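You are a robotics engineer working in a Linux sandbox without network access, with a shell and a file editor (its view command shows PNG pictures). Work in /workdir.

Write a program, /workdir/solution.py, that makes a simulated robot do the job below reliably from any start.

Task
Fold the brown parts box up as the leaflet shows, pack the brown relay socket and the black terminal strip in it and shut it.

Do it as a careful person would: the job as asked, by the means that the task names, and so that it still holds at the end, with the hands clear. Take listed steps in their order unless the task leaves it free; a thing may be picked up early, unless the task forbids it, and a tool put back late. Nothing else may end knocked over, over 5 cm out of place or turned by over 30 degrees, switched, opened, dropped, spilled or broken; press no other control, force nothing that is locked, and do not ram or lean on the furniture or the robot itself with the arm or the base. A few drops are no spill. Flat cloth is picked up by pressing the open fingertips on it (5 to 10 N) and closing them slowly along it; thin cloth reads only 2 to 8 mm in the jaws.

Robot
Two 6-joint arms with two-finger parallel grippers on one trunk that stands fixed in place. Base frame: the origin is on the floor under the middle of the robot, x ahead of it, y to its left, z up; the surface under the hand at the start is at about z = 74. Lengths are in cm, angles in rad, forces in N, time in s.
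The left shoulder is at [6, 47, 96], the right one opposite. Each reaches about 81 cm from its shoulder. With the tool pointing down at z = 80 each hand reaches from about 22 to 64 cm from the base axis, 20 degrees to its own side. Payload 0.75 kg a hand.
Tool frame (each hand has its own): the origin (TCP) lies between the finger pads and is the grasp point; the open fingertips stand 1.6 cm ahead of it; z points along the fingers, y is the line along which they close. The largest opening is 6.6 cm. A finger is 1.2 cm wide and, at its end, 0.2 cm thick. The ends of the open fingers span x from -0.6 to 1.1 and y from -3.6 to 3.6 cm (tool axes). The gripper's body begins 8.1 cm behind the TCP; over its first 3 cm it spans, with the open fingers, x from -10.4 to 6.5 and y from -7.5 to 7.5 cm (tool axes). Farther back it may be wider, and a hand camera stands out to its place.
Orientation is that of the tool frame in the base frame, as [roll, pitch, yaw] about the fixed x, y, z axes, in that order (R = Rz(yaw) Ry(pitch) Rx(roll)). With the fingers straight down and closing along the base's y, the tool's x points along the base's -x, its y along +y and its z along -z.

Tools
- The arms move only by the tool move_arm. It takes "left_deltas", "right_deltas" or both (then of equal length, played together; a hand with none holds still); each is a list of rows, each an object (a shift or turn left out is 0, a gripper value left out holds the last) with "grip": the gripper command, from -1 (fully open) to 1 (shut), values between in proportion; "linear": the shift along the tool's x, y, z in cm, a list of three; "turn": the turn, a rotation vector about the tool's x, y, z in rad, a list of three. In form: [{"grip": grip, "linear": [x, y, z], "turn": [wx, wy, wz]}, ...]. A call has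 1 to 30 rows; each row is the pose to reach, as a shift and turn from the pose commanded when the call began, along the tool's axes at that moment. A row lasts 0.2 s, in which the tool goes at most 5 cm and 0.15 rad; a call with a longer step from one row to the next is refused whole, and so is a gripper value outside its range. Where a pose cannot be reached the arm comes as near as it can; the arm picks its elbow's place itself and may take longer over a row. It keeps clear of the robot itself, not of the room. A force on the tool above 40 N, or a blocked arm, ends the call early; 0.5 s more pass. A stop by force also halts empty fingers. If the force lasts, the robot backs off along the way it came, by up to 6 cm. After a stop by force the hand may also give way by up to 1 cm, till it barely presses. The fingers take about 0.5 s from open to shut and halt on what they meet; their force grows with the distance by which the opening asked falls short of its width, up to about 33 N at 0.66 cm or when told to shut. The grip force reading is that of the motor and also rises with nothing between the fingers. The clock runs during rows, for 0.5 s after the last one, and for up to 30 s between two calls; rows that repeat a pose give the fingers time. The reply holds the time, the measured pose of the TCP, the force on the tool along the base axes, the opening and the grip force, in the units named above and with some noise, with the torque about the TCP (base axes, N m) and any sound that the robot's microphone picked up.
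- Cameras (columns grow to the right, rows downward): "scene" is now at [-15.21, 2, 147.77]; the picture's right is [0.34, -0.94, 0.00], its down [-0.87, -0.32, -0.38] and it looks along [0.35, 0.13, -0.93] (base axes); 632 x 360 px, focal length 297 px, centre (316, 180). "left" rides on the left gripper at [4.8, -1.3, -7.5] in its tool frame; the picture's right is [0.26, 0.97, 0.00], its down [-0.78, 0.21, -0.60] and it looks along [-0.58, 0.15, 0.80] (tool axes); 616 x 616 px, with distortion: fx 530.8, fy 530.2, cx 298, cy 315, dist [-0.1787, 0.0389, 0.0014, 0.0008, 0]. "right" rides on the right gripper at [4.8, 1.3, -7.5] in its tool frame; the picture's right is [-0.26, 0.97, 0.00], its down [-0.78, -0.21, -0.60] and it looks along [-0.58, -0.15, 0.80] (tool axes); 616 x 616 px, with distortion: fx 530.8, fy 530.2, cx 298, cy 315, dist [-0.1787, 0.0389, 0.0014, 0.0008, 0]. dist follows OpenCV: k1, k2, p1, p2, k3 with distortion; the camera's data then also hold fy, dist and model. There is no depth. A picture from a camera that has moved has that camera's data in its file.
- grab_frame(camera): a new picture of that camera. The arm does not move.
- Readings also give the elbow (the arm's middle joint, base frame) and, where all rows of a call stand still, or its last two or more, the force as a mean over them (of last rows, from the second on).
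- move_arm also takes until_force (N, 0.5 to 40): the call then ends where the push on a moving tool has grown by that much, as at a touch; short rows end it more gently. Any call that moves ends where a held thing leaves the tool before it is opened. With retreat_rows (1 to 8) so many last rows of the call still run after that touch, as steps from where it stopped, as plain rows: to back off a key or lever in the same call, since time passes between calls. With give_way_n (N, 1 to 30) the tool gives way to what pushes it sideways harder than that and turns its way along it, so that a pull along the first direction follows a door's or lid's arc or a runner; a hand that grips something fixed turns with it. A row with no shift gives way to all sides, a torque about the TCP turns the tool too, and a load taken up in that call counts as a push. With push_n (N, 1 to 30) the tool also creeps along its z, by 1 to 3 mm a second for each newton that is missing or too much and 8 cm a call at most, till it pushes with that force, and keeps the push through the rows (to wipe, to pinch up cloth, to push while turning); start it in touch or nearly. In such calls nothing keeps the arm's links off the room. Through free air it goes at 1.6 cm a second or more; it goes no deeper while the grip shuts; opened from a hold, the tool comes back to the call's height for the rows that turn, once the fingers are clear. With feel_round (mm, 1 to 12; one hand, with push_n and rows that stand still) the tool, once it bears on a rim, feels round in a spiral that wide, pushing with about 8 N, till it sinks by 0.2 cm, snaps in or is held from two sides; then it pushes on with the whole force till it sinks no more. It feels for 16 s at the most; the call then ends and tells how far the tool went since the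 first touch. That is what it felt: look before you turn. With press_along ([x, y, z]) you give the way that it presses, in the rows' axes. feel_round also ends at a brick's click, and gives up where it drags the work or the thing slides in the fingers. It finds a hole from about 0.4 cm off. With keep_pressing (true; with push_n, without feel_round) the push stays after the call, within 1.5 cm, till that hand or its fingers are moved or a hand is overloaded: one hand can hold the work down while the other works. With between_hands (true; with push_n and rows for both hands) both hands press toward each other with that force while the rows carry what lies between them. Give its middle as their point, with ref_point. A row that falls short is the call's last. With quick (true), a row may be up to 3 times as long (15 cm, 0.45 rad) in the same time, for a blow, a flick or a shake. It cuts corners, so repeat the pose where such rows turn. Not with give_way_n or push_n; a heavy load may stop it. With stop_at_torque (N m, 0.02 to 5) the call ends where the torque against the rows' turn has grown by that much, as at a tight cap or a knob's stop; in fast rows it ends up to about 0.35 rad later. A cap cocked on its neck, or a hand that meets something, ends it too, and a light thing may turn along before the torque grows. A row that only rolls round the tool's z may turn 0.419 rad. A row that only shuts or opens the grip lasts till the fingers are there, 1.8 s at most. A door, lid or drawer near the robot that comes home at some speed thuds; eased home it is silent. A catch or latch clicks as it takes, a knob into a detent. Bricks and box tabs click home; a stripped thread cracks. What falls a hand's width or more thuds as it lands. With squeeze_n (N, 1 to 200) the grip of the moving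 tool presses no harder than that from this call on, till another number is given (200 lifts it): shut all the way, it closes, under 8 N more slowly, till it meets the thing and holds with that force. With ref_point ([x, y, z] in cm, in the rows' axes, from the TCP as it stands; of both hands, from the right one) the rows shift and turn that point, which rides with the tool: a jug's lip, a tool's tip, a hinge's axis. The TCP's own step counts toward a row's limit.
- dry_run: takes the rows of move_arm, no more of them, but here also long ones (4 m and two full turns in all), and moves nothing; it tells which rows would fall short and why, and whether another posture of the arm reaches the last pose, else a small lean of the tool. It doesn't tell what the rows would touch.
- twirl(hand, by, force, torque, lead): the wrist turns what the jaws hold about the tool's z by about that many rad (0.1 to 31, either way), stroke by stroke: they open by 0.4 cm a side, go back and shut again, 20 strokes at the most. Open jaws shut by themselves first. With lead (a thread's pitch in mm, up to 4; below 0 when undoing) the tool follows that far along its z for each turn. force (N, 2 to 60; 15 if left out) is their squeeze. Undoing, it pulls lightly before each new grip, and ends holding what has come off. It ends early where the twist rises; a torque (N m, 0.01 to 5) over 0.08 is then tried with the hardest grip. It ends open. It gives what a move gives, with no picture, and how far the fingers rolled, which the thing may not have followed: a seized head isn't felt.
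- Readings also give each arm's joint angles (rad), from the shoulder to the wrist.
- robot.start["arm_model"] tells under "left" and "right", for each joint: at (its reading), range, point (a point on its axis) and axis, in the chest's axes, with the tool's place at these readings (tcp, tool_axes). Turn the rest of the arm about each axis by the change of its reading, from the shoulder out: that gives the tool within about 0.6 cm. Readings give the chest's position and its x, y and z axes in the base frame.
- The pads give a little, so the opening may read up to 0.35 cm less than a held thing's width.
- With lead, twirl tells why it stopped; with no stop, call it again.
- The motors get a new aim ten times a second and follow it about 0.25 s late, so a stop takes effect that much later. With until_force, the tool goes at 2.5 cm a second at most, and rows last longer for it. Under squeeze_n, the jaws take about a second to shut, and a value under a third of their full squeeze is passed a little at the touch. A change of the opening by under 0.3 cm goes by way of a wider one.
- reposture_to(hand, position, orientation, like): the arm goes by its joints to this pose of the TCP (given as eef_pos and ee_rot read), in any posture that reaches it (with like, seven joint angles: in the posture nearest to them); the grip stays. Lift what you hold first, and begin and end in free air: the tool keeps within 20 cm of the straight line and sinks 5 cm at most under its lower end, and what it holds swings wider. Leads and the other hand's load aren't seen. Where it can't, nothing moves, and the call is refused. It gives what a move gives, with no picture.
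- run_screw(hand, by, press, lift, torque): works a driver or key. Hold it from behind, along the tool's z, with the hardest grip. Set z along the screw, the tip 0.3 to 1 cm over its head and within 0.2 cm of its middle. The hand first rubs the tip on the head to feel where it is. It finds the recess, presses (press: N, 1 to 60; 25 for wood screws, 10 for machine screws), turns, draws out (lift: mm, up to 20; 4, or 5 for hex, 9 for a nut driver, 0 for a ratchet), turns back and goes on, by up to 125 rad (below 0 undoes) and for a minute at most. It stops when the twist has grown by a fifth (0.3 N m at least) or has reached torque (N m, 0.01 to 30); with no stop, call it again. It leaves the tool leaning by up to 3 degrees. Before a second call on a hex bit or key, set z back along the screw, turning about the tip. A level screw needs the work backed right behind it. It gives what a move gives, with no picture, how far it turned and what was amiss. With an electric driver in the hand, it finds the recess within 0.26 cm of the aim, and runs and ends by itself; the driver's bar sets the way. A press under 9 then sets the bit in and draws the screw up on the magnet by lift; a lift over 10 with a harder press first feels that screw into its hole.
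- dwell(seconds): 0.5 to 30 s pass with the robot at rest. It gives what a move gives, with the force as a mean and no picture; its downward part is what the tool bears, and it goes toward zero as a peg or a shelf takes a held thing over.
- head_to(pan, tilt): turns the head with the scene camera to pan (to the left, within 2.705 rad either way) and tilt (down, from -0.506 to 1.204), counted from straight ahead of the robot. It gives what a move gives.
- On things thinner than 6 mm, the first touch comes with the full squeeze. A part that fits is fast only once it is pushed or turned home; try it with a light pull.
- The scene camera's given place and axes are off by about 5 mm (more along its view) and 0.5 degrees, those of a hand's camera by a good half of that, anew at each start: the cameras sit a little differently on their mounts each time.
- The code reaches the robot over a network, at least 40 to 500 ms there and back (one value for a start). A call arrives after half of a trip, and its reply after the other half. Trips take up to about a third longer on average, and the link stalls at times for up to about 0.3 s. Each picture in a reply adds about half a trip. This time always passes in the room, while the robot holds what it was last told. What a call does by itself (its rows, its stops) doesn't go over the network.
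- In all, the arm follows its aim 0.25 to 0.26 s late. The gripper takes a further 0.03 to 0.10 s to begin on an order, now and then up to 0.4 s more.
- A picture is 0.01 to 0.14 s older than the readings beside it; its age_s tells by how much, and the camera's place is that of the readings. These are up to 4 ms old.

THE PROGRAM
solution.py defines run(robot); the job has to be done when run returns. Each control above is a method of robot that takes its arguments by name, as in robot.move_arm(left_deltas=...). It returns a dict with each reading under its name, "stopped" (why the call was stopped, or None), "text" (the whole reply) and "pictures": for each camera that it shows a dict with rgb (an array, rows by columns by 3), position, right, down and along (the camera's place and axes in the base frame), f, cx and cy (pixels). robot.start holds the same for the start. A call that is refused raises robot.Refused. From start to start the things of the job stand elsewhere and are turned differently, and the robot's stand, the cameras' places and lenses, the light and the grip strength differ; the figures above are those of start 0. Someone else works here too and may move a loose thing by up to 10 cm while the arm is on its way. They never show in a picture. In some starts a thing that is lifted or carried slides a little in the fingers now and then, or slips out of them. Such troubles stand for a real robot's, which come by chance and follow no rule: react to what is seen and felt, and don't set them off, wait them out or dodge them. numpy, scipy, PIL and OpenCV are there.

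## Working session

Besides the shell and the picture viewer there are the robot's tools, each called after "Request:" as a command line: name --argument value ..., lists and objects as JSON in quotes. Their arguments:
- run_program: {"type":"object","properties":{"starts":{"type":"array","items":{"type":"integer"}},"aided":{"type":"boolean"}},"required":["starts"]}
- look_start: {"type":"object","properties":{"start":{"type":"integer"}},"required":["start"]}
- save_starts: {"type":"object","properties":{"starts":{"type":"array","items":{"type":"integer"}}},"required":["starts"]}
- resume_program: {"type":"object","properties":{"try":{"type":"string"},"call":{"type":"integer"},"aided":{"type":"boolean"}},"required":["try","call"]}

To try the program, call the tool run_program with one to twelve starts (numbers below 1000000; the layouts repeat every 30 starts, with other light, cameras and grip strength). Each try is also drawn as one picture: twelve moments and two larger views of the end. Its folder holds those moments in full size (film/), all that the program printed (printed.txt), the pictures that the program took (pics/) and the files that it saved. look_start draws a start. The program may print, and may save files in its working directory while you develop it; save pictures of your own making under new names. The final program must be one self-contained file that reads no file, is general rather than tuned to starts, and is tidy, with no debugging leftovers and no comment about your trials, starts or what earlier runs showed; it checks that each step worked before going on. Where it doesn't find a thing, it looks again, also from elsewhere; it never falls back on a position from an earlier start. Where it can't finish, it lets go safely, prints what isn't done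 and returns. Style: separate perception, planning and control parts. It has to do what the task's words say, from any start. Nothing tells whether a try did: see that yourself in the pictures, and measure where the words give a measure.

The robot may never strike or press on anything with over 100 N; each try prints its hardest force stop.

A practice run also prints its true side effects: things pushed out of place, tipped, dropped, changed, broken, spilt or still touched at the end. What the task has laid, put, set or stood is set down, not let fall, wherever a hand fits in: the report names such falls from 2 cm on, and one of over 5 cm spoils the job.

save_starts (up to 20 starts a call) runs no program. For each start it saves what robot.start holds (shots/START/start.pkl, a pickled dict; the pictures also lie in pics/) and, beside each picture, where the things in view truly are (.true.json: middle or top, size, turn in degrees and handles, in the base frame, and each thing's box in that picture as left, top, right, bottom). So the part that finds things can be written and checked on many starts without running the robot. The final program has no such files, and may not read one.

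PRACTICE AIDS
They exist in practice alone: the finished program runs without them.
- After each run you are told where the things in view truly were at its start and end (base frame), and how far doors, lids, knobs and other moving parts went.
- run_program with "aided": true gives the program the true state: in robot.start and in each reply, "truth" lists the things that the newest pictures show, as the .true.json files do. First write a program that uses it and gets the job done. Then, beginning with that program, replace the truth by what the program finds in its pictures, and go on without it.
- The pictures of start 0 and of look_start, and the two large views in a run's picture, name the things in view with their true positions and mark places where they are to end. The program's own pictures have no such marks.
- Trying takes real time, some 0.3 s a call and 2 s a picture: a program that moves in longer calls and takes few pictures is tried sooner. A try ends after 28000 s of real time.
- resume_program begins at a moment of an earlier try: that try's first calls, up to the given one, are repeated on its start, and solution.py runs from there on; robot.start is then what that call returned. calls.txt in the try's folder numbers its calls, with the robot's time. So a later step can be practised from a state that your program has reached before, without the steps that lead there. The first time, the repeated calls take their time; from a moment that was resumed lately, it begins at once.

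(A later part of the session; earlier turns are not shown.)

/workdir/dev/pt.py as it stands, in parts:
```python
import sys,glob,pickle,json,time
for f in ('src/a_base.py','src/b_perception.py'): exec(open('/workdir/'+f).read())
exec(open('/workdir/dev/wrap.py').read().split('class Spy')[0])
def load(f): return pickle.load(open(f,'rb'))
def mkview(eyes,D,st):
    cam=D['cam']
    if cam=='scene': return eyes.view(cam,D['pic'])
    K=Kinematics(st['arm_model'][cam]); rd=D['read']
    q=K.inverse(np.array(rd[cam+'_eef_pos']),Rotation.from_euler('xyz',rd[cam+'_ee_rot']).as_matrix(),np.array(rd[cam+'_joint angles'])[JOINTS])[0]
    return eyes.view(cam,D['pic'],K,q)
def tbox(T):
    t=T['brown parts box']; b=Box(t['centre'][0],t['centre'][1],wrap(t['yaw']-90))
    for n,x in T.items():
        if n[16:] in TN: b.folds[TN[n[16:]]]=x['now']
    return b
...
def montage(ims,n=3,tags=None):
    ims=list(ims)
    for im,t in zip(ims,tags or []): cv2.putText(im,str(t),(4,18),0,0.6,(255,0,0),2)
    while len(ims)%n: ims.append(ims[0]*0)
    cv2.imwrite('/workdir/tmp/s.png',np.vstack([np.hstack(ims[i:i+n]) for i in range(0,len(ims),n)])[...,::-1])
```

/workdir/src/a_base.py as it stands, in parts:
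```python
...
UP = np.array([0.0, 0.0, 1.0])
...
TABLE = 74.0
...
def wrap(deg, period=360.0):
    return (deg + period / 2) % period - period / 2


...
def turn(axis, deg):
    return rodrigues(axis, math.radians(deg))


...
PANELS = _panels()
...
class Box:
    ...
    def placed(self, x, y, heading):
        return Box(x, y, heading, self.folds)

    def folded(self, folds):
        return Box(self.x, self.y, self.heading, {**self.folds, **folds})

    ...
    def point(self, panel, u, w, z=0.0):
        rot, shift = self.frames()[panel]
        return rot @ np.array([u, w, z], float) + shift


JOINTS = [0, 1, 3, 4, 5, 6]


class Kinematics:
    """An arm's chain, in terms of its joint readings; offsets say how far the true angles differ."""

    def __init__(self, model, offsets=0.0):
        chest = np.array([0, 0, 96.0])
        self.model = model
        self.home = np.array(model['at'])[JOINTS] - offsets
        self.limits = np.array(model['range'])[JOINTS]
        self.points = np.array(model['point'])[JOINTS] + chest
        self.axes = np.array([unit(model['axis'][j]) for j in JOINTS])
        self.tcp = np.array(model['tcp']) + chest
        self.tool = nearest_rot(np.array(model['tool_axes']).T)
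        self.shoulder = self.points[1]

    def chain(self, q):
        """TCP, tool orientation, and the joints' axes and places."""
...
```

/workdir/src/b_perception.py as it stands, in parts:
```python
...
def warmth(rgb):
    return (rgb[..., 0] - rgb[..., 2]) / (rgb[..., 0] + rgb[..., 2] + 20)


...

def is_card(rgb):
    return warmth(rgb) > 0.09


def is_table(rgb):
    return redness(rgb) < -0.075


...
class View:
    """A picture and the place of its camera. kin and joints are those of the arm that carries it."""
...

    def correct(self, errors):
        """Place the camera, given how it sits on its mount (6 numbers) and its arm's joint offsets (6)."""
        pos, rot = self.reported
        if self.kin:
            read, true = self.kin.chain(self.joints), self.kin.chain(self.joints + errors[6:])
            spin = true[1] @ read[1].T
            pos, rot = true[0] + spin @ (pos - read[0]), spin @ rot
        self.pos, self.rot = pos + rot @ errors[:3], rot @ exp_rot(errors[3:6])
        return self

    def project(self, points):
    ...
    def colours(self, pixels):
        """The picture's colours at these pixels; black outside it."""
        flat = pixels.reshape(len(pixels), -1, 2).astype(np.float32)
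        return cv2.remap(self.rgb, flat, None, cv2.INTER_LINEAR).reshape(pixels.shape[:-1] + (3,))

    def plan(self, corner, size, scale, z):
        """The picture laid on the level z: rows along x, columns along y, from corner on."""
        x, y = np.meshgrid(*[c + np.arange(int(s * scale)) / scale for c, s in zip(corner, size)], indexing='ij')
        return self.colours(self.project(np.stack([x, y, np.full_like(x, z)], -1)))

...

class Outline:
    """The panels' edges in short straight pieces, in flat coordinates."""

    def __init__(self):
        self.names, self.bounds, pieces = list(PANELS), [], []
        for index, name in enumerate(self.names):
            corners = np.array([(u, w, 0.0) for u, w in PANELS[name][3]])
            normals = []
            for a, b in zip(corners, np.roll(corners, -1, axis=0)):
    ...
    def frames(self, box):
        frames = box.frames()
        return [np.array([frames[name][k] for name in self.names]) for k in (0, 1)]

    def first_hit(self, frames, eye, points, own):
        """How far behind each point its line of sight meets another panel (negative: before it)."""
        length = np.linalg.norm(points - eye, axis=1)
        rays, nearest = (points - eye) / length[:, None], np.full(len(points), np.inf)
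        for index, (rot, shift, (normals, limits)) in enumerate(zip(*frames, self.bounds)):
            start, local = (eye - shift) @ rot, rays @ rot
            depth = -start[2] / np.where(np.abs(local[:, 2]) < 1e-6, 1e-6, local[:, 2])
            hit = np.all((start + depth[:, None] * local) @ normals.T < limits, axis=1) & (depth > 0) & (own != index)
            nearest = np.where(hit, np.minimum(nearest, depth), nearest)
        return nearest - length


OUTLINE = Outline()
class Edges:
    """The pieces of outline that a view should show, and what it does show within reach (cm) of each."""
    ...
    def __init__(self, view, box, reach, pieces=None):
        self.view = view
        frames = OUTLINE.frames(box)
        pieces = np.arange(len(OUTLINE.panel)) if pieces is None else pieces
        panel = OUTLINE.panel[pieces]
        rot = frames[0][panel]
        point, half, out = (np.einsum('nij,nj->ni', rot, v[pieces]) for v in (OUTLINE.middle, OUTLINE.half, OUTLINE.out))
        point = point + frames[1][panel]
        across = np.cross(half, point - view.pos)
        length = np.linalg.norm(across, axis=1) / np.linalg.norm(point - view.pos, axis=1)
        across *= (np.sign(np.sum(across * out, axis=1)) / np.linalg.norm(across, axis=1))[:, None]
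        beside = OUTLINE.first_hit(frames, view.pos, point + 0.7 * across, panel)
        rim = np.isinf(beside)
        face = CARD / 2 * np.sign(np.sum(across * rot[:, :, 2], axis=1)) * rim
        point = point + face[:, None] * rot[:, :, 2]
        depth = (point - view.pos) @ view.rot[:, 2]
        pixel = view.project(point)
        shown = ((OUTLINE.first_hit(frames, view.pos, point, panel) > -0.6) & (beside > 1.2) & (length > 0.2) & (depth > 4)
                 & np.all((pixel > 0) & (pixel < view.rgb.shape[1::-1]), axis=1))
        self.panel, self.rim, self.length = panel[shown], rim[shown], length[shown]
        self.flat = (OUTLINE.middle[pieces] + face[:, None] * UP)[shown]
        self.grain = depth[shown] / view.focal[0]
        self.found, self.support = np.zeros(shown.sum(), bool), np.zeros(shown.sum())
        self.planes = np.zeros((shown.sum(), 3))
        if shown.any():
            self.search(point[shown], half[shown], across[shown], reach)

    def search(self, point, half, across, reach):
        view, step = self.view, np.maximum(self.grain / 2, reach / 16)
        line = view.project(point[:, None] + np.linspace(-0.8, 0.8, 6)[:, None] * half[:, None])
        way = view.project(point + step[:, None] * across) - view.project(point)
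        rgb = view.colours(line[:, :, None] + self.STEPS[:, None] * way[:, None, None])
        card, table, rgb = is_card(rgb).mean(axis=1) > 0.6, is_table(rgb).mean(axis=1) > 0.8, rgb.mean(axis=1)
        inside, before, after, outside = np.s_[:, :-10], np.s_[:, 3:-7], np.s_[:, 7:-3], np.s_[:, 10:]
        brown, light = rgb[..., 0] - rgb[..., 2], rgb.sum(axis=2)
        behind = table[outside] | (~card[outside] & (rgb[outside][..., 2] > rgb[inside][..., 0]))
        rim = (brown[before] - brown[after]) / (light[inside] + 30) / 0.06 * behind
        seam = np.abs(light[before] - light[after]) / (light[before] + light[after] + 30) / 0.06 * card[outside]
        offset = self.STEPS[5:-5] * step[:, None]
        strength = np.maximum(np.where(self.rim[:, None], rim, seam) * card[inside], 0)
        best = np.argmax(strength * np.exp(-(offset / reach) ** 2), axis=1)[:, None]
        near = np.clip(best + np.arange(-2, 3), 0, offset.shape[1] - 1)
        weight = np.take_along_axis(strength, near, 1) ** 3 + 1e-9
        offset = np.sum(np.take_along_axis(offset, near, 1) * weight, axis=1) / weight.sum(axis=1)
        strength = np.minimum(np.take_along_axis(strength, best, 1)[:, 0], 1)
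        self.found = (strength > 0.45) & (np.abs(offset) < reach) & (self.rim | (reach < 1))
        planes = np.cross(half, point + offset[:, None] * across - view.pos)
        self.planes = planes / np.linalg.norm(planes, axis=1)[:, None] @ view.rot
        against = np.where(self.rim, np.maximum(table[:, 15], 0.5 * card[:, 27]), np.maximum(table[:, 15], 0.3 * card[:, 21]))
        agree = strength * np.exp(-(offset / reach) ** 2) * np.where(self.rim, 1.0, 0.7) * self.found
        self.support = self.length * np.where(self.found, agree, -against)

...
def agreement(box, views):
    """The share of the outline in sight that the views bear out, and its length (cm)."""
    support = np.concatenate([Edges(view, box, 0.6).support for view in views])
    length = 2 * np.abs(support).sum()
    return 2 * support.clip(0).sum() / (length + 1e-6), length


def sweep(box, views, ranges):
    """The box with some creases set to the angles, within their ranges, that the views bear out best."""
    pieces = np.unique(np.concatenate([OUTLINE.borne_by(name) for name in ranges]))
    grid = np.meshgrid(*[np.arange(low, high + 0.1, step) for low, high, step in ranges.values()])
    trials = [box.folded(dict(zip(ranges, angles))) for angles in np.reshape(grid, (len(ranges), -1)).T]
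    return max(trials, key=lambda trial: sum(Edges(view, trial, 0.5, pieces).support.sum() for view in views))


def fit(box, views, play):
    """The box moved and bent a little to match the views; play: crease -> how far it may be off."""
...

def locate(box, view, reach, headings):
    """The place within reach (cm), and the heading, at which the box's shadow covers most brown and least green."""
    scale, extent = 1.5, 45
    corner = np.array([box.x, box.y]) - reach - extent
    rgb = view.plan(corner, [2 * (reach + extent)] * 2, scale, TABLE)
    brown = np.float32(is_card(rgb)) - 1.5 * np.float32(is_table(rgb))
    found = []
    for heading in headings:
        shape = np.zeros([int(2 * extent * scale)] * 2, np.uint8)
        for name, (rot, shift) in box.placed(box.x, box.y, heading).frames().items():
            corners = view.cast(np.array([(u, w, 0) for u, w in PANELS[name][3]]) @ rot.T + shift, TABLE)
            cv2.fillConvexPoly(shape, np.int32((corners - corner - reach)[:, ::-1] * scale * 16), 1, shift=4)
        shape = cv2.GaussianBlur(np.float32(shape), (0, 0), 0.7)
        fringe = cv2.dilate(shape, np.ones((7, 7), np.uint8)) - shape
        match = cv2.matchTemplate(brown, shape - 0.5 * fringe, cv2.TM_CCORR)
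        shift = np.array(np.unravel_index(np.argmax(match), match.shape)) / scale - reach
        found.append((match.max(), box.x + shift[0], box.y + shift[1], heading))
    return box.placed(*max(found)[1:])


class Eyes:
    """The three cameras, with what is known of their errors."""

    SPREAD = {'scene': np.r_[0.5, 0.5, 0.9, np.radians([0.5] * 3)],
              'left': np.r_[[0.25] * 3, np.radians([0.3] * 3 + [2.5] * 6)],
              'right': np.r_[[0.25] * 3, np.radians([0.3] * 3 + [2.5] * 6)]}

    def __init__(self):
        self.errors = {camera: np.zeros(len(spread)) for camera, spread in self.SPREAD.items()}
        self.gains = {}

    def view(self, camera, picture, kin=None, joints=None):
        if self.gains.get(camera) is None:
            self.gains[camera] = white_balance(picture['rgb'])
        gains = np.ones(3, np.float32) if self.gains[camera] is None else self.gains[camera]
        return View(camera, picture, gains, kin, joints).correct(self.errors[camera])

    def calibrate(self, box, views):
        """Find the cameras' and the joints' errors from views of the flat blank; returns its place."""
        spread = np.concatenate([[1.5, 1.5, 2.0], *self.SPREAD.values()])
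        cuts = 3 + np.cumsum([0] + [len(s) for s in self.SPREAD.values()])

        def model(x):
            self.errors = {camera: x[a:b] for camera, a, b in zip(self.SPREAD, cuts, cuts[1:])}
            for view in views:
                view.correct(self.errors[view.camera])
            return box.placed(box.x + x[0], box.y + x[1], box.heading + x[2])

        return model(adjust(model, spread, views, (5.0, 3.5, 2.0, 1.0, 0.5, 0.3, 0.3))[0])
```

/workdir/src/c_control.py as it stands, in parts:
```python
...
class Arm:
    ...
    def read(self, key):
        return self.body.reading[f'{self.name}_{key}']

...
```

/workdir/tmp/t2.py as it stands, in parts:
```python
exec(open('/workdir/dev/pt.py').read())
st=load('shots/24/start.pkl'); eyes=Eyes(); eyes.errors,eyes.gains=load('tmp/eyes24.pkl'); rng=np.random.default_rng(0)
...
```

View /workdir/tmp/s.png

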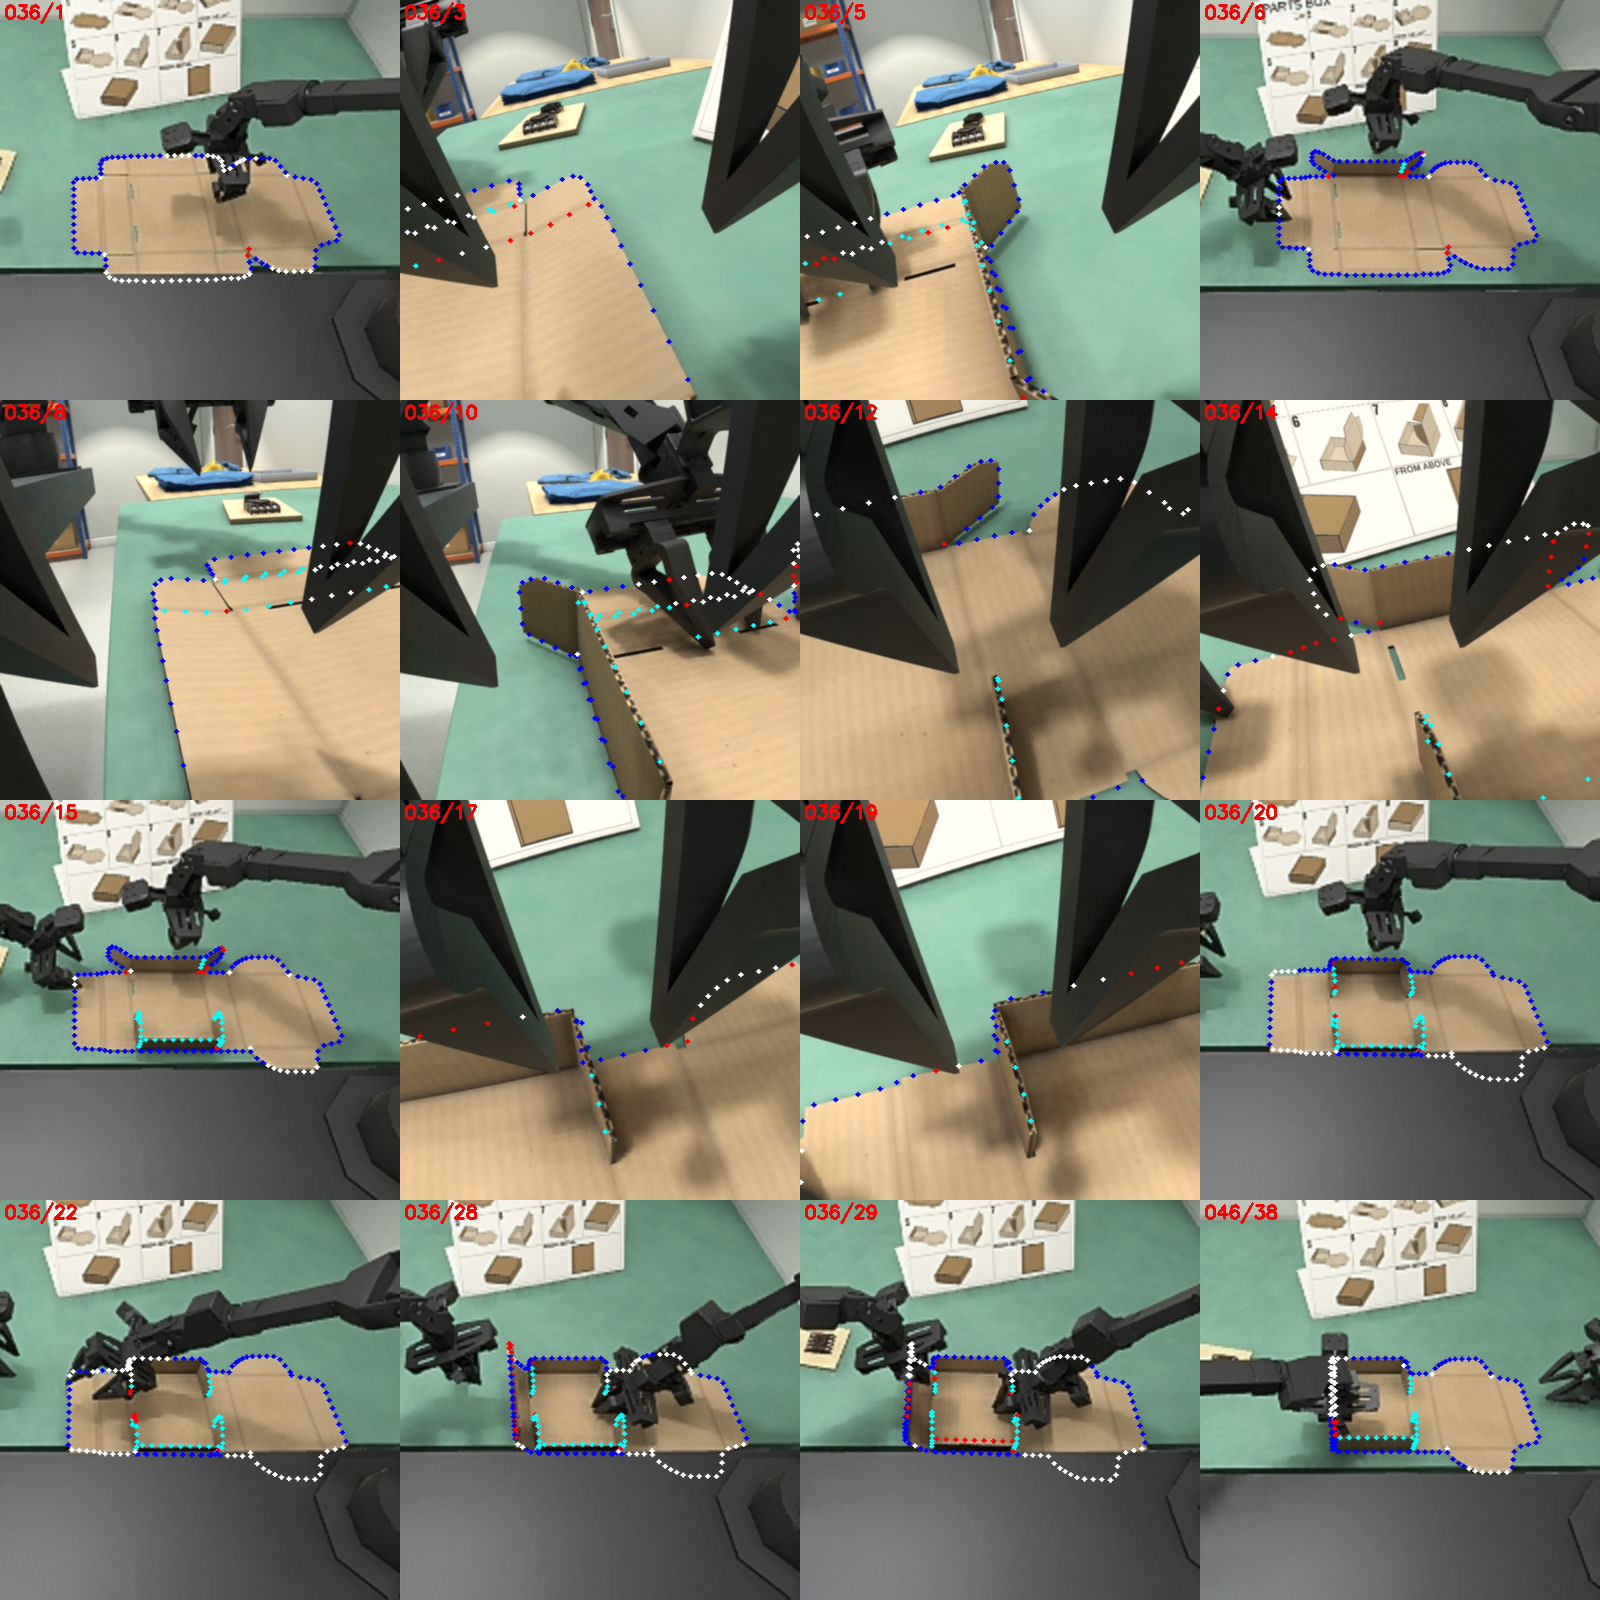

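```bash
cd /workdir
python3 - <<'E'
import re
p='src/b_perception.py'; s=open(p).read()
s=s.replace('''        """How far behind each point its line of sight meets another panel (negative: before it)."""
        length = np.linalg.norm(points - eye, axis=1)
        rays, nearest = (points - eye) / length[:, None], np.full(len(points), np.inf)
''','''        """How far each point stands before the first other panel in its line of sight (negative: behind)."""
        rays, nearest, clearance = points - eye, np.full(len(points), np.inf), np.full(len(points), np.inf)
''')
s=s.replace('''            hit = np.all((start + depth[:, None] * local) @ normals.T < limits, axis=1) & (depth > 0) & (own != index)
            nearest = np.where(hit, np.minimum(nearest, depth), nearest)
        return nearest - length
''','''            hit = np.all((start + depth[:, None] * local) @ normals.T < limits, axis=1)
            hit &= (depth > 0) & (depth < nearest) & (own != index)
            nearest[hit], clearance[hit] = depth[hit], ((depth - 1) * np.abs(local[:, 2]))[hit]
        return clearance
''')
s=s.replace("> -0.6) & (beside > 1.2)","> -0.25) & (beside > 0.9)")
s=s.replace("(rgb[outside][..., 2] > rgb[inside][..., 0]))","(rgb[outside][..., 2] > np.maximum(rgb[inside][..., 0], 150)))")
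s=s.replace('''def is_card(rgb):''','''def yellowness(rgb):
    return (rgb[..., 1] - rgb[..., 2]) / (rgb[..., 1] + rgb[..., 2] + 20)


def is_card(rgb):''')
s=s.replace('''    def correct(self, errors):''','''    def hide_fingers(self, gap):
        """Blacken the hand's own fingers, which mirror the colours around them."""
        tcp, rot = self.kin.chain(self.joints)[:2]
        for side in (1, -1):
            corners = [(x, side * y, 1.8 - back) for back in (0, 3, 5) for x in (-0.4 - 0.41 * back, 1.0 + 0.26 * back)
                       for y in (gap / 2 - 0.2, gap / 2 + 0.5 + 0.45 * back)]
            cv2.fillConvexPoly(self.rgb, cv2.convexHull(np.int32(self.project(corners @ rot.T + tcp))), (0, 0, 0))

    def correct(self, errors):''')
s=s.replace('''    def view(self, camera, picture, kin=None, joints=None):''','''    def view(self, camera, picture, kin=None, joints=None, gap=None):''')
s=s.replace('''        return View(camera, picture, gains, kin, joints).correct(self.errors[camera])''','''        view = View(camera, picture, gains, kin, joints)
        if kin:
            view.hide_fingers(gap)
        return view.correct(self.errors[camera])''')
a=s.index('def locate('); b=s.index('class Eyes')
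s=s[:a]+'''class Map:
    """A square of a level, as a view shows it."""

    def __init__(self, view, centre, half, scale, z):
        self.view, self.centre, self.scale, self.z = view, np.array(centre[:2], float), scale, z
        self.steps = np.arange(-int(half * scale), int(half * scale) + 1) / scale
        self.x, self.y = np.meshgrid(centre[0] + self.steps, centre[1] + self.steps, indexing='ij')
        self.rgb = view.colours(view.project(np.stack([self.x, self.y, np.full_like(self.x, z)], -1)))

    def cover(self, bodies):
        """The cells that these convex bodies (each a set of corners) hide from the camera."""
        mask = np.zeros(self.x.shape, np.uint8)
        for corners in bodies:
            rays = corners - self.view.pos
            shadow = (self.view.pos + rays * (self.z - self.view.pos[2]) / rays[:, 2:])[:, :2]
            cells = (shadow - self.centre - self.steps[0])[:, ::-1] * self.scale
            cv2.fillConvexPoly(mask, cv2.convexHull(np.int32(cells * 16)), 1, shift=4)
        return mask

    def spread(self, mask, by):
        size = 2 * round(by * self.scale) + 1
        return cv2.dilate(mask, cv2.getStructuringElement(cv2.MORPH_ELLIPSE, (size, size)))

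    def match(self, evidence, bodies, reach, fringe):
        """The best score of bodies shifted by up to reach (cm), with evidence under them and none around; the shift."""
        shape = cv2.GaussianBlur(np.float32(self.cover(bodies)), (0, 0), 0.7)
        cut = int(reach * self.scale)
        pattern = (shape - 0.5 * (self.spread(shape, fringe) - shape))[cut:-cut, cut:-cut]
        scores = cv2.matchTemplate(evidence, pattern, cv2.TM_CCORR) / self.scale ** 2
        return scores.max(), (np.array(np.unravel_index(np.argmax(scores), scores.shape)) - cut) / self.scale


def locate(box, view, reach, headings):
    """The box at the place within reach (cm), and the heading, where it covers most brown and least green."""
    table = Map(view, box.origin, reach + 45, 1.5, TABLE)
    brown = np.float32(is_card(table.rgb)) - 1.5 * np.float32(is_table(table.rgb))
    matches = [(*table.match(brown, box.placed(box.x, box.y, h).corners(), reach, 2), h) for h in headings]
    _, shift, heading = max(matches, key=lambda match: match[0])
    return box.placed(box.x + shift[0], box.y + shift[1], heading)


def track(box, views, doubts):
    """The box as the views show it, or None. The first view is the head's.

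    Each doubt gives ranges (low, high, step) for creases that may have changed; the others keep their angles.
    """
    doubtful = [name for ranges in doubts for name in ranges]
    play = {name: 3.0 for name, angle in box.folds.items() if abs(angle) > 3} | dict.fromkeys(doubtful, 5.0)

    def refine(box):
        box = fit(box, views, {})
        for ranges in doubts:
            box = sweep(box, views, ranges)
        return fit(box, views, play)

    found = refine(box)
    if agreement(found, views[:1])[0] < 0.88:
        other = refine(locate(box, views[0], 14, box.heading + np.arange(-44, 45, 4)))
        found = max(found, other, key=lambda b: sum(Edges(view, b, 0.6).support.sum() for view in views))
    share, length = agreement(found, views)
    if share < 0.7 or length < 25:
        return None
    return box.placed(found.x, found.y, found.heading).folded({name: found.folds[name] for name in doubtful})


class Surroundings:
    """The order board and the table's near edge, from a view of the head with the arms out of the way."""

    def __init__(self, view, box):
        table = Map(view, (45, -5), 50, 2, TABLE + 0.5)
        pale = np.uint8((warmth(table.rgb) > 0.06) & (table.rgb[..., 1] > 60))
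        pale[table.spread(table.cover(box.corners()), 1) > 0] = 0
        pale = cv2.morphologyEx(pale, cv2.MORPH_OPEN, np.ones((3, 3), np.uint8)) > 0
        self.board = np.column_stack([table.x[pale], table.y[pale]])
        green = is_table(table.rgb) & (table.rgb[..., 1] > 0.55 * np.median(table.rgb[is_table(table.rgb), 1]))
        starts = table.x[np.argmax(green, axis=0), 0]
        free = ~table.cover(box.corners())[np.argmax(green, axis=0) - 2, np.arange(len(starts))].astype(bool)
        lanes = free & green.any(axis=0) & (np.abs(table.y[0] + 22) < 32)
        self.edge = float(np.median(starts[lanes]))

    def room(self, low, high):
        """The y up to which the table is free between two values of x."""
        x, y = self.board.T
        return float(y[(x > low) & (x < high) & (y > -10)].min(initial=np.inf))


def find_part(view, size, centre, reach, level, scale):
    """The place on a level at which a dark part of this size stands out best: (share of a full match, Part)."""
    ground = Map(view, centre, reach + 8, scale, level)
    light = ground.rgb[..., 1]
    around = -ground.spread(-ground.spread(cv2.GaussianBlur(light, (0, 0), 0.2 * scale), 4), 4)
    yellow = yellowness(ground.rgb)
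    dark = ((light < 0.6 * around) & (yellow < 0.095) | (yellow < 0.04)) & ~is_table(ground.rgb)
    evidence = np.where(light > 0, 2 * np.float32(dark) - 1, 0).astype(np.float32)
    best = None
    for rounds, (step, count) in enumerate(((12, 15), (3, 7))):
        middle = best[2] if best else 90
        for heading in middle + step * (np.arange(count) - count // 2):
            corners = Part(size, centre, level, heading).corners()
            score, shift = ground.match(evidence, [corners], reach, 1.2)
            shape = ground.cover([corners])
            score /= (shape.sum() + 0.5 * (ground.spread(shape, 1.2) - shape).sum()) / scale ** 2
            if best is None or score > best[0]:
                best = score, shift, heading
    return best[0], Part(size, ground.centre + best[1], level, best[2])


'''+s[b:]
a=s.index('    def plan(self'); b=s.index('class Outline')
s=s[:a].rstrip()+'\n\n\n'+s[b:]
open(p,'w').write(s)
p='src/a_base.py'; s=open(p).read()
s=s.replace('''        return rot @ np.array([u, w, z], float) + shift

''','''        return rot @ np.array([u, w, z], float) + shift

    def corners(self):
        return [np.array([(u, w, 0) for u, w in PANELS[name][3]]) @ rot.T + shift
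                for name, (rot, shift) in self.frames().items()]


class Part:
    """A part of some size (along its heading, across it, high) that stands on a level."""

    def __init__(self, size, centre, level, heading):
        self.size, self.heading = size, heading
        self.foot = np.array([centre[0], centre[1], level], float)

    def corners(self):
        box = np.array([(x, y, z) for x in (-0.5, 0.5) for y in (-0.5, 0.5) for z in (0, 1)]) * self.size
        return box @ turn(UP, self.heading).T + self.foot

''',1)
open(p,'w').write(s)
p='dev/pt.py'; s=open(p).read(); s=s.replace("return eyes.view(cam,D['pic'],K,q)","return eyes.view(cam,D['pic'],K,q,rd[cam+'_finger_gap'])"); open(p,'w').write(s)
E
cat > tmp/t3.py <<'E'
exec(open('/workdir/dev/pt.py').read())
SZ={'brown relay socket':(4.7,5.4,1.5),'black terminal strip':(5.0,2.9,1.4)}
ims=[]
for n in range(30):
    st=load(f'shots/{n}/start.pkl'); T={t['name']:t for c in('scene','right','left') for t in json.load(open(f'shots/{n}/pics/000_{c}.true.json'))['things']}
    tb=tbox(T); eyes=Eyes(); v=eyes.view('scene',st['pictures']['scene']); b=fit(tb,[v],{}); S=Surroundings(v,b)
    out=f'{n} edge {S.edge:.1f} room {S.room(19,52):.0f} {S.room(20,42):.0f}'
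    vl=mkview(eyes,dict(cam='left',pic=st['pictures']['left'],read=st),st)
    for k,sz in SZ.items():
        if k not in T: continue
        c=np.array(T[k]['centre']); t=time.time()
        sc,p=find_part(v,sz,c+[1,1,0],4,75,3); d=p.foot[:2]-c[:2]-[b.x-tb.x,b.y-tb.y]
        out+=f' | {k[6:9]} {sc:.2f} {d.round(1)} {wrap(p.heading-T[k]["yaw"],180):.0f}'
        u=vl.project(c)
        if (abs(u-308)<250).all():
            sc,p=find_part(vl,sz,c,5,75,8); out+=f' L {sc:.2f} {wrap(p.heading-T[k]["yaw"],180):.0f}'
            im=np.clip(vl.rgb,0,255).astype(np.uint8); cv2.polylines(im,[cv2.convexHull(np.int32(vl.project(p.corners())))],True,(255,0,0),1); u=np.clip(u,100,516).astype(int); ims.append(im[u[1]-100:u[1]+100,u[0]-100:u[0]+100].copy())
    print(out)
montage(ims[:24],8)
E
python3 tmp/t3.py
```

```text
0 edge 22.5 room 22 22 | rel 0.37 [-0.4 -0.4] -9 | ter 0.21 [-0.1 -0.1] -81
1 edge 21.5 room 18 18 | rel 0.26 [-0.3  0.3] 9 L 0.70 -3 | ter 0.31 [-0.7 -0.4] 42
2 edge 23.5 room 10 10 | rel 0.37 [0.2 0.5] -4 L 0.73 2 | ter 0.52 [-0.2  0.5] -16 L 0.66 -4
3 edge 21.0 room 14 14 | rel 0.27 [-0.2 -0.1] 6 L 0.80 -3 | ter 0.24 [0.4 0.6] 21 L 0.73 0
4 edge 22.0 room 6 6 | rel 0.41 [0.3 0.1] 74 L 0.72 -10 | ter 0.24 [-0.   0.1] 62 L 0.65 -10
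5 edge 23.5 room 14 14 | rel 0.36 [-0.5 -0. ] 86 L 0.68 -4 | ter 0.26 [-0.5 -0.4] -22 L 0.76 -1
6 edge 23.0 room 0 0 | rel 0.32 [-0.5  0.3] -25 L 0.71 2 | ter 0.33 [-0.2  1. ] -13 L 0.72 -4
7 edge 22.5 room 16 inf | rel 0.19 [-0.1  0.5] 30 L 0.45 24 | ter 0.21 [1.2 0.8] -48 L 0.59 -9
8 edge 21.5 room 17 17 | rel 0.31 [-0.3 -0.4] 18 L 0.71 3 | ter 0.27 [-0.6 -0.8] -45 L 0.66 -9
9 edge 23.5 room 12 12 | rel 0.37 [-0.5  0.3] -6 L 0.70 6 | ter 0.14 [-0.5  0.3] 81 L 0.64 3
10 edge 22.0 room 23 23 | rel 0.41 [-0.4  0.1] 11 | ter 0.46 [-0.1  0.5] 17 L 0.56 -7
11 edge 21.5 room 23 24 | rel -0.01 [-1.3  0.4] 26 L 0.49 -1 | ter 0.21 [-0.6 -0.6] 59 L 0.69 2
12 edge 22.0 room 19 19 | rel 0.27 [0.  0.4] -12 | ter 0.18 [0.  0.7] 3 L 0.69 0
13 edge 24.0 room 8 10 | rel 0.39 [0.3 0.4] -22 L 0.62 -1 | ter 0.28 [-0.   0.1] -4 L 0.71 8
14 edge 21.5 room 16 16 | rel 0.41 [-0.4  0.1] 19 | ter 0.30 [-0.1  0.5] 34 L 0.77 1
15 edge 22.5 room 17 17 | rel 0.36 [-0. -0.] -80 L 0.69 -2 | ter 0.26 [-0.3 -0. ] -56
16 edge 22.0 room 12 13 | rel 0.29 [-0.1  0.2] 16 | ter 0.36 [-0.4 -0.2] 34
17 edge 22.5 room 19 19 | rel 0.26 [-0.2 -0.1] -41 L 0.78 -2 | ter 0.21 [ 0.2 -0.1] -20
18 edge 22.5 room 20 20 | rel 0.39 [-0.2  0. ] 16 L 0.72 1 | ter 0.33 [0.1 0.3] 31 L 0.67 1
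19 edge 21.5 room 10 10 | rel 0.32 [ 0.1 -1. ] -10 L 0.56 -4 | ter 0.58 [-0.2 -1. ] -1 L 0.76 2
20 edge 22.5 room 24 inf | rel 0.31 [-0.3  0.2] 29 L 0.63 -82 | ter 0.17 [-0.6 -0.2] 44 L 0.59 8
21 edge 23.5 room 5 8 | rel 0.39 [-0.5  0. ] -11 L 0.63 -5 | ter 0.41 [-0.5  0. ] -11 L 0.48 -8
22 edge 22.0 room 22 22 | rel 0.31 [-0.2 -0. ] 16 | ter 0.32 [-0.5 -0. ] 31 L 0.70 -5
23 edge 23.0 room 14 14 | rel 0.45 [-0.3  0.3] 6 | ter 0.39 [-0.3  0.7] -39 L 0.66 3
24 edge 23.0 room 16 17 | rel 0.19 [-0.1  0.4] -62 L 0.62 7 | ter 0.12 [-0.5  0.4] -23 L 0.52 -20
25 edge 21.5 room 20 20 | rel 0.40 [0.1 0.3] 9 L 0.66 6 | ter 0.46 [-0.9 -0.4] 27
26 edge 23.5 room inf inf | rel 0.04 [0.4 0.8] 53 | ter 0.08 [1.4 0.8] 62
27 edge 23.0 room 14 14 | rel 0.27 [0. 0.] 14 L 0.58 2 | ter 0.57 [5.4 3.4] 23 L 0.59 8
28 edge 22.0 room 16 19 | rel 0.31 [-0.3  0.1] 34 L 0.60 -86 | ter 0.18 [-0.3  0.1] 43 L 0.55 13
29 edge 23.0 room 3 3 | rel 0.28 [0.6 1.1] 89 L 0.66 5 | ter 0.22 [0.3 0.5] -22 L 0.67 2
```

View /workdir/tmp/s.png

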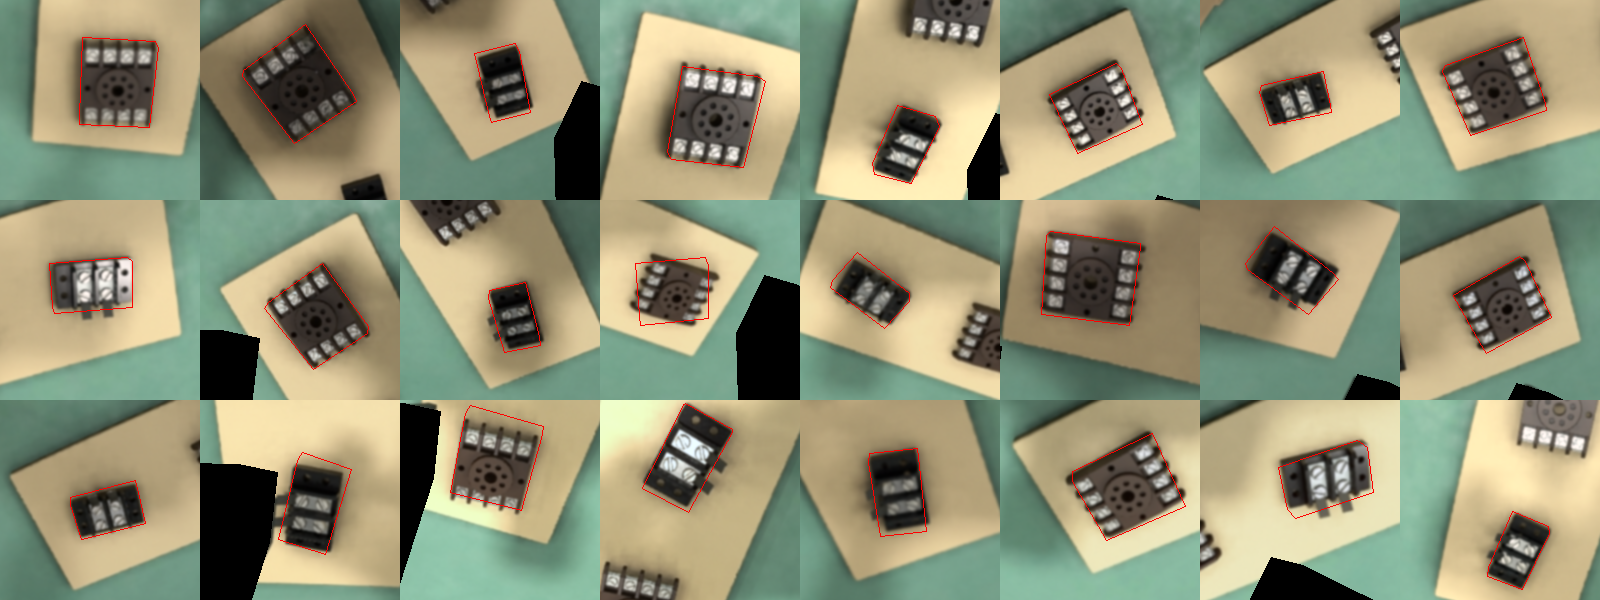

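```bash
cd /workdir; python3 - <<'E'
p='src/b_perception.py'; s=open(p).read()
a=s.index('def find_part('); b=s.index('class Eyes')
s=s[:a]+'''def find_parts(view, centre, half, scale):
    """The colourless things of a part's size that stand free on the table, the board or the card."""
    height = 1.4
    ground = Map(view, centre, half, scale, TABLE + 1 + height / 2)
    colour = cv2.GaussianBlur(np.ptp(ground.rgb, axis=2), (0, 0), 0.1 * scale)
    around = ground.close(colour, 3.5)
    plain = np.uint8((colour < 0.6 * around) & (yellowness(ground.rgb) < 0.11) & ~is_table(ground.rgb))
    count, labels = cv2.connectedComponents(ground.spread(ground.spread(ground.close(plain, 0.4), -0.6), 0.6))
    light = np.log(ground.rgb[..., 1] + 30)
    slope = cv2.Sobel(light, cv2.CV_32F, 0, 1) + 1j * cv2.Sobel(light, cv2.CV_32F, 1, 0)
    parts = []
    for label in range(1, count):
        blob = np.uint8(labels == label)
        if not 7 < blob.sum() / scale ** 2 < 50:
            continue
        near = ground.spread(blob, 0.4) > 0
        ring = ground.rgb[(ground.spread(blob, 1.4) > 0) & ~near]
        if np.mean(is_table(ring) | (warmth(ring) > 0.06)) < 0.7:
            continue
        heading = np.degrees(np.angle(np.sum((slope ** 4 / (np.abs(slope) ** 2 + 1e-6))[near]))) / 4
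        axes = turn(UP, heading)[:2, :2]
        low, high = np.percentile(np.column_stack([ground.x[blob > 0], ground.y[blob > 0]]) @ axes, (4, 96), axis=0)
        ray = np.r_[axes @ (low + high) / 2, ground.z] - view.pos
        level = TABLE + (0 if np.mean(is_table(ring)) > 0.75 else 1)
        middle = view.pos + ray * (level + height / 2 - view.pos[2]) / ray[2]
        size = (high - low) / 0.92 - 0.6 * height * np.abs(ray[:2] @ axes / ray[2])
        parts.append(Part(middle, level, heading + 90 * (size[1] > size[0]), np.sort(size)[::-1]))
    return parts


'''+s[b:]
s=s.replace('''    def spread(self, mask, by):
        size = 2 * round(by * self.scale) + 1
        return cv2.dilate(mask, cv2.getStructuringElement(cv2.MORPH_ELLIPSE, (size, size)))
''','''    def spread(self, mask, by):
        """A mask grown (or shrunk) by so many cm."""
        disc = cv2.getStructuringElement(cv2.MORPH_ELLIPSE, (2 * round(abs(by) * self.scale) + 1,) * 2)
        return cv2.dilate(mask, disc) if by > 0 else cv2.erode(mask, disc)

    def close(self, mask, by):
        return self.spread(self.spread(mask, by), -by)
''')
open(p,'w').write(s)
p='src/a_base.py'; s=open(p).read()
a=s.index('class Part:'); b=s.index('JOINTS = ')
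s=s[:a]+'''class Part:
    """A part that stands on a level; its size is along its heading and across it."""

    def __init__(self, centre, level, heading, size):
        self.foot, self.heading, self.size = np.array([centre[0], centre[1], level], float), heading, size


'''+s[b:]
open(p,'w').write(s)
E
cat > tmp/t3.py <<'E'
exec(open('/workdir/dev/pt.py').read())
ims=[]
for n in range(30):
    st=load(f'shots/{n}/start.pkl'); T={t['name']:t for c in('scene','right','left') for t in json.load(open(f'shots/{n}/pics/000_{c}.true.json'))['things']}
    tb=tbox(T); eyes=Eyes(); v=eyes.view('scene',st['pictures']['scene']); b=fit(tb,[v],{}); t=time.time()
    vl=mkview(eyes,dict(cam='left',pic=st['pictures']['left'],read=st),st); PS=find_parts(v,(45,10),45,4); out=f'{n} n{len(PS)}'
    for k in ('brown relay socket','black terminal strip'):
        if k not in T: continue
        c=np.array(T[k]['centre']); yaw=T[k]['yaw']+90*('rel' in k)
        p=min(PS,key=lambda p:np.linalg.norm(p.foot-c),default=None)
        if p: d=p.foot[:2]-c[:2]-[b.x-tb.x,b.y-tb.y]; out+=f' | {k[6:9]} {np.linalg.norm(d):.1f} {p.size[0]:.1f}x{p.size[1]:.1f} z{p.foot[2]-74:.0f}' if np.linalg.norm(d)<3 else ' | MISS'
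        u=vl.project(c)
        if (abs(u-308)<250).all():
            p=min(find_parts(vl,c,10,12),key=lambda p:np.linalg.norm(p.foot-c),default=None)
            out+=f' L {p.size[0]:.1f}x{p.size[1]:.1f} {wrap(p.heading-yaw,180):.0f}' if p else ' L MISS'
            im=np.clip(vl.rgb,0,255).astype(np.uint8)
            if p: cv2.polylines(im,[np.int32(vl.project(np.array([[1,1,1],[1,-1,1],[-1,-1,1],[-1,1,1]])*[*p.size/2,.7]@turn(UP,p.heading).T+p.foot))],True,(255,0,0),1)
            u=np.clip(u,100,516).astype(int); ims.append(im[u[1]-100:u[1]+100,u[0]-100:u[0]+100].copy())
    print(out)
montage(ims[:24],8)
E
python3 tmp/t3.py
```

```text
0 n2 | rel 0.1 5.0x3.4 z1 | ter 0.4 3.6x1.9 z1
1 n3 | rel 0.2 4.5x4.0 z1 L 5.0x4.7 -1 | ter 0.1 2.9x2.8 z1
2 n5 | rel 0.5 5.0x4.4 z1 L 5.0x4.8 0 | ter 0.6 5.0x3.1 z1 L 4.4x3.2 -1
3 n4 | rel 0.3 4.6x4.0 z1 L 5.2x4.6 -3 | ter 0.8 4.0x2.5 z1 L 4.8x2.8 -4
4 n5 | rel 0.2 5.1x3.9 z1 L 5.3x4.4 -4 | ter 0.3 3.4x2.0 z1 L 4.9x2.6 -5
5 n5 | rel 0.2 5.0x3.6 z1 L 5.1x4.4 -1 | ter 0.2 4.0x2.3 z1 L 4.7x3.2 0
6 n3 | rel 0.7 4.8x3.8 z1 L 5.1x4.5 -2 | ter 1.0 3.6x3.4 z1 L 4.7x3.2 -3
7 n4 | rel 0.6 4.8x3.0 z1 L 4.7x4.0 1 | ter 0.6 2.9x2.1 z1 L 4.7x2.6 -1
8 n4 | rel 0.3 4.8x3.2 z1 L 5.2x4.5 2 | ter 0.7 3.3x2.4 z1 L 4.4x3.1 -1
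9 n3 | rel 0.5 4.9x3.6 z1 L 5.2x4.4 4 | ter 0.6 3.1x1.8 z1 L 5.0x2.6 2
10 n2 | rel 0.3 4.9x3.8 z1 | ter 0.8 4.6x2.6 z1 L 5.9x4.0 -89
11 n3 | rel 0.3 4.4x3.2 z1 L 4.6x4.5 0 | ter 0.3 2.7x2.4 z1 L 4.7x3.1 1
12 n3 | rel 0.4 4.7x3.7 z1 | ter 0.3 2.6x2.4 z1 L 4.4x3.1 3
13 n4 | rel 0.5 5.4x4.6 z1 L 5.1x4.2 2 | ter 0.4 4.4x2.5 z1 L 4.8x2.8 3
14 n3 | rel 0.4 4.8x4.0 z1 | ter 0.7 3.4x2.2 z1 L 4.7x3.0 -2
15 n4 | rel 0.6 5.1x3.6 z1 L 5.0x4.4 -1 | ter 0.8 3.7x2.4 z1
16 n2 | rel 0.3 4.6x3.7 z1 | ter 0.4 3.5x2.5 z1
17 n3 | rel 0.1 4.5x3.3 z1 L 5.1x4.8 -0 | ter 0.3 3.0x2.5 z1
18 n5 | rel 0.1 4.8x4.2 z1 L 5.1x4.8 0 | ter 0.3 4.5x2.9 z1 L 4.8x3.0 1
19 n3 | rel 0.7 4.6x4.6 z1 L 4.6x4.6 1 | ter 0.9 4.6x3.1 z1 L 4.7x3.3 1
20 n3 | rel 0.3 4.8x3.6 z1 L 8.0x6.1 -87 | ter 0.6 2.6x1.8 z1 L 4.3x2.9 6
21 n4 | rel 0.6 5.1x4.3 z1 L 5.0x4.4 -2 | ter 0.5 4.8x3.2 z1 L 4.4x3.5 -74
22 n5 | rel 0.1 5.1x4.7 z1 | ter 0.1 4.1x2.8 z1 L 4.5x2.9 -1
23 n3 | rel 0.5 5.4x4.0 z1 | ter 0.7 4.1x3.4 z1 L 4.6x3.3 7
24 n3 | rel 0.7 5.2x3.1 z1 L 5.1x4.1 0 | ter 0.8 2.6x2.5 z1 L 4.8x3.1 -1
25 n3 | rel 0.2 4.7x4.4 z1 L 5.1x4.5 0 | ter 0.1 4.1x3.0 z1
26 n2 | rel 0.7 4.6x2.5 z1 | MISS
27 n3 | rel 0.3 4.6x3.7 z1 L 4.9x4.5 -3 | MISS L 4.6x2.6 -2
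28 n3 | rel 0.3 4.6x3.4 z1 L 5.0x4.4 4 | ter 0.5 2.6x2.2 z1 L 4.3x2.6 7
29 n3 | rel 0.6 4.9x3.2 z1 L 4.9x4.4 -1 | ter 0.8 3.0x2.2 z1 L 4.8x2.6 -1
```

```bash
cd /workdir; cat > tmp/t4.py <<'E'
exec(open('/workdir/dev/pt.py').read())
ims=[];tags=[]
for n in range(30):
    st=load(f'shots/{n}/start.pkl'); T={t['name']:t for c in('scene','right','left') for t in json.load(open(f'shots/{n}/pics/000_{c}.true.json'))['things']}
    eyes=Eyes(); v=eyes.view('scene',st['pictures']['scene']); C=[np.array(T[k]['centre']) for k in ('brown relay socket','black terminal strip') if k in T]
    for p in find_parts(v,(45,10),45,4):
        if min(np.linalg.norm(p.foot-c) for c in C)>3.5: ims.append(np.clip(Map(v,p.foot,8,8,75).rgb,0,255).astype(np.uint8)[:128,:128].copy()); tags.append(f'{n} {p.foot[0]:.0f},{p.foot[1]:.0f}')
    if n in(10,20,21):
        vl=mkview(eyes,dict(cam='left',pic=st['pictures']['left'],read=st),st)
        ims.append(np.clip(Map(vl,C[n!=20],8,8,75).rgb,0,255).astype(np.uint8)[:128,:128].copy()); tags.append(f'L{n}')
montage(ims[:48],12,tags)
E
python3 tmp/t4.py
```

```text
(no output)
```

View /workdir/tmp/s.png

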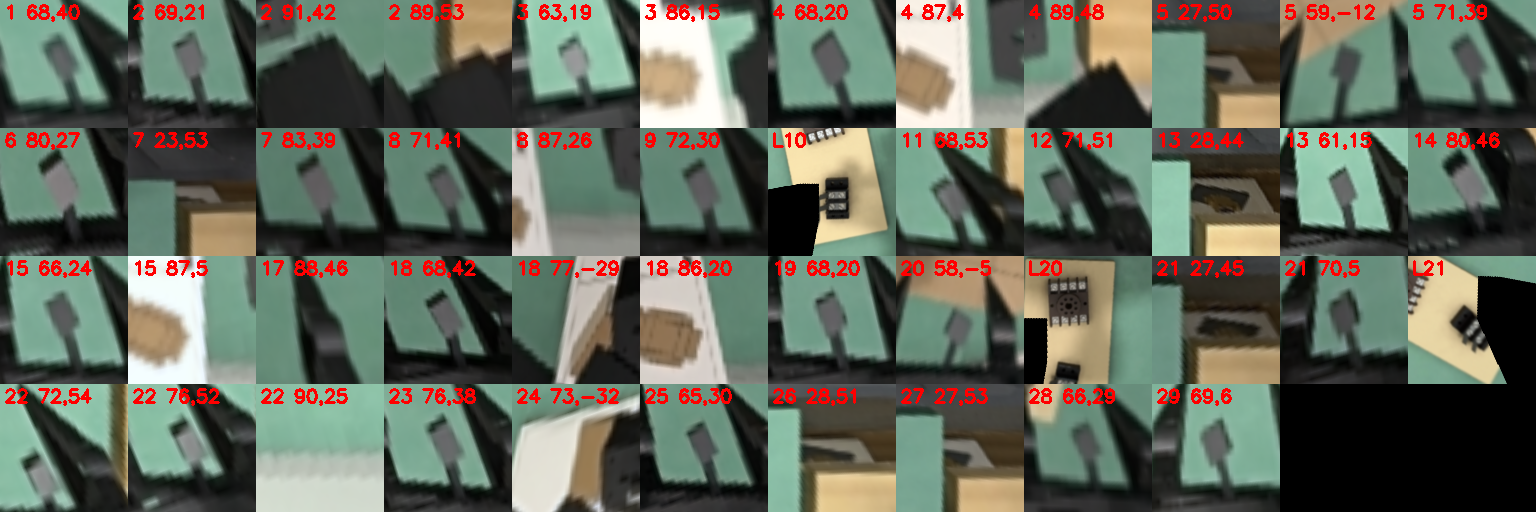

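```bash
cd /workdir; ls runs/050_start24 runs/050_start24/pics | head -50 | tr '\n' ' '; head -c 700 runs/050_start24/calls.txt; df -h /workdir | tail -1; du -sh runs; cat runs/050_start24/pics/$(ls runs/050_start24/pics | grep json | tail -1) | head -c 600
```

```text
runs/050_start24: calls.txt film film.png p049.pkl p050.pkl p051.pkl p052.pkl p053.pkl p054.pkl p055.pkl p056.pkl p057.pkl p058.pkl p059.pkl p060.pkl p061.pkl pics printed.txt solution.py state_end.pkl state_k_shut.pkl  runs/050_start24/pics: 286_scene.json 286_scene.png 288_scene.json 288_scene.png 290_scene.json 290_scene.png 293_scene.json 293_scene.png 295_scene.json 295_scene.png 297_scene.json 297_scene.png 302_scene.json 302_scene.png 304_scene.json 304_scene.png 306_scene.json 306_scene.png 310_scene.json 310_scene.png 313_scene.json 313_scene.png 315_scene.json 315_scene.png 317_scene.json 317_scene.png 1 0.8 s reposture_to
2 1.6 s reposture_to
3 2.9 s head_to
4 5.9 s move_arm
5 9.8 s move_arm
6 11.0 s move_arm
7 14.6 s move_arm
8 16.1 s move_arm
9 16.1 s grab_frame
10 18.8 s move_arm
11 20.8 s move_arm
12 21.7 s move_arm
13 22.9 s move_arm
14 28.5 s move_arm
15 31.9 s move_arm
16 34.0 s move_arm
17 34.1 s grab_frame
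18 35.7 s move_arm
19 36.5 s move_arm
20 39.5 s move_arm
21 39.6 s grab_frame
22 41.7 s move_arm
23 42.9 s move_arm
24 43.6 s move_arm
25 45.1 s move_arm
26 48.9 s move_arm
27 51.0 s move_arm
28 52.8 s move_arm
29 54.6 s move_arm
30 54.7 s grab_frame
31 63.3 s dwell
32 65.3 s move_arm
33 65.4 s grab_frame
34 67.2 s move_arm
35 68.8 s move_arm
36 70.8 s move_arm
37 72.0 s move_a/dev/vda        252G  2.6G   79G   4% /
1004M	runs
{"position": [31.6, 1.39, 96.47], "right": [-0.2114, 0.5266, -0.8234], "down": [0.8086, 0.5675, 0.1552], "along": [0.5491, -0.633, -0.5458], "f": 530.8, "cx": 298.0, "cy": 315.0, "fy": 530.2, "dist": [-0.1787, 0.0389, 0.0014, 0.0008, 0], "model": "radial", "age_s": 0.036}
```

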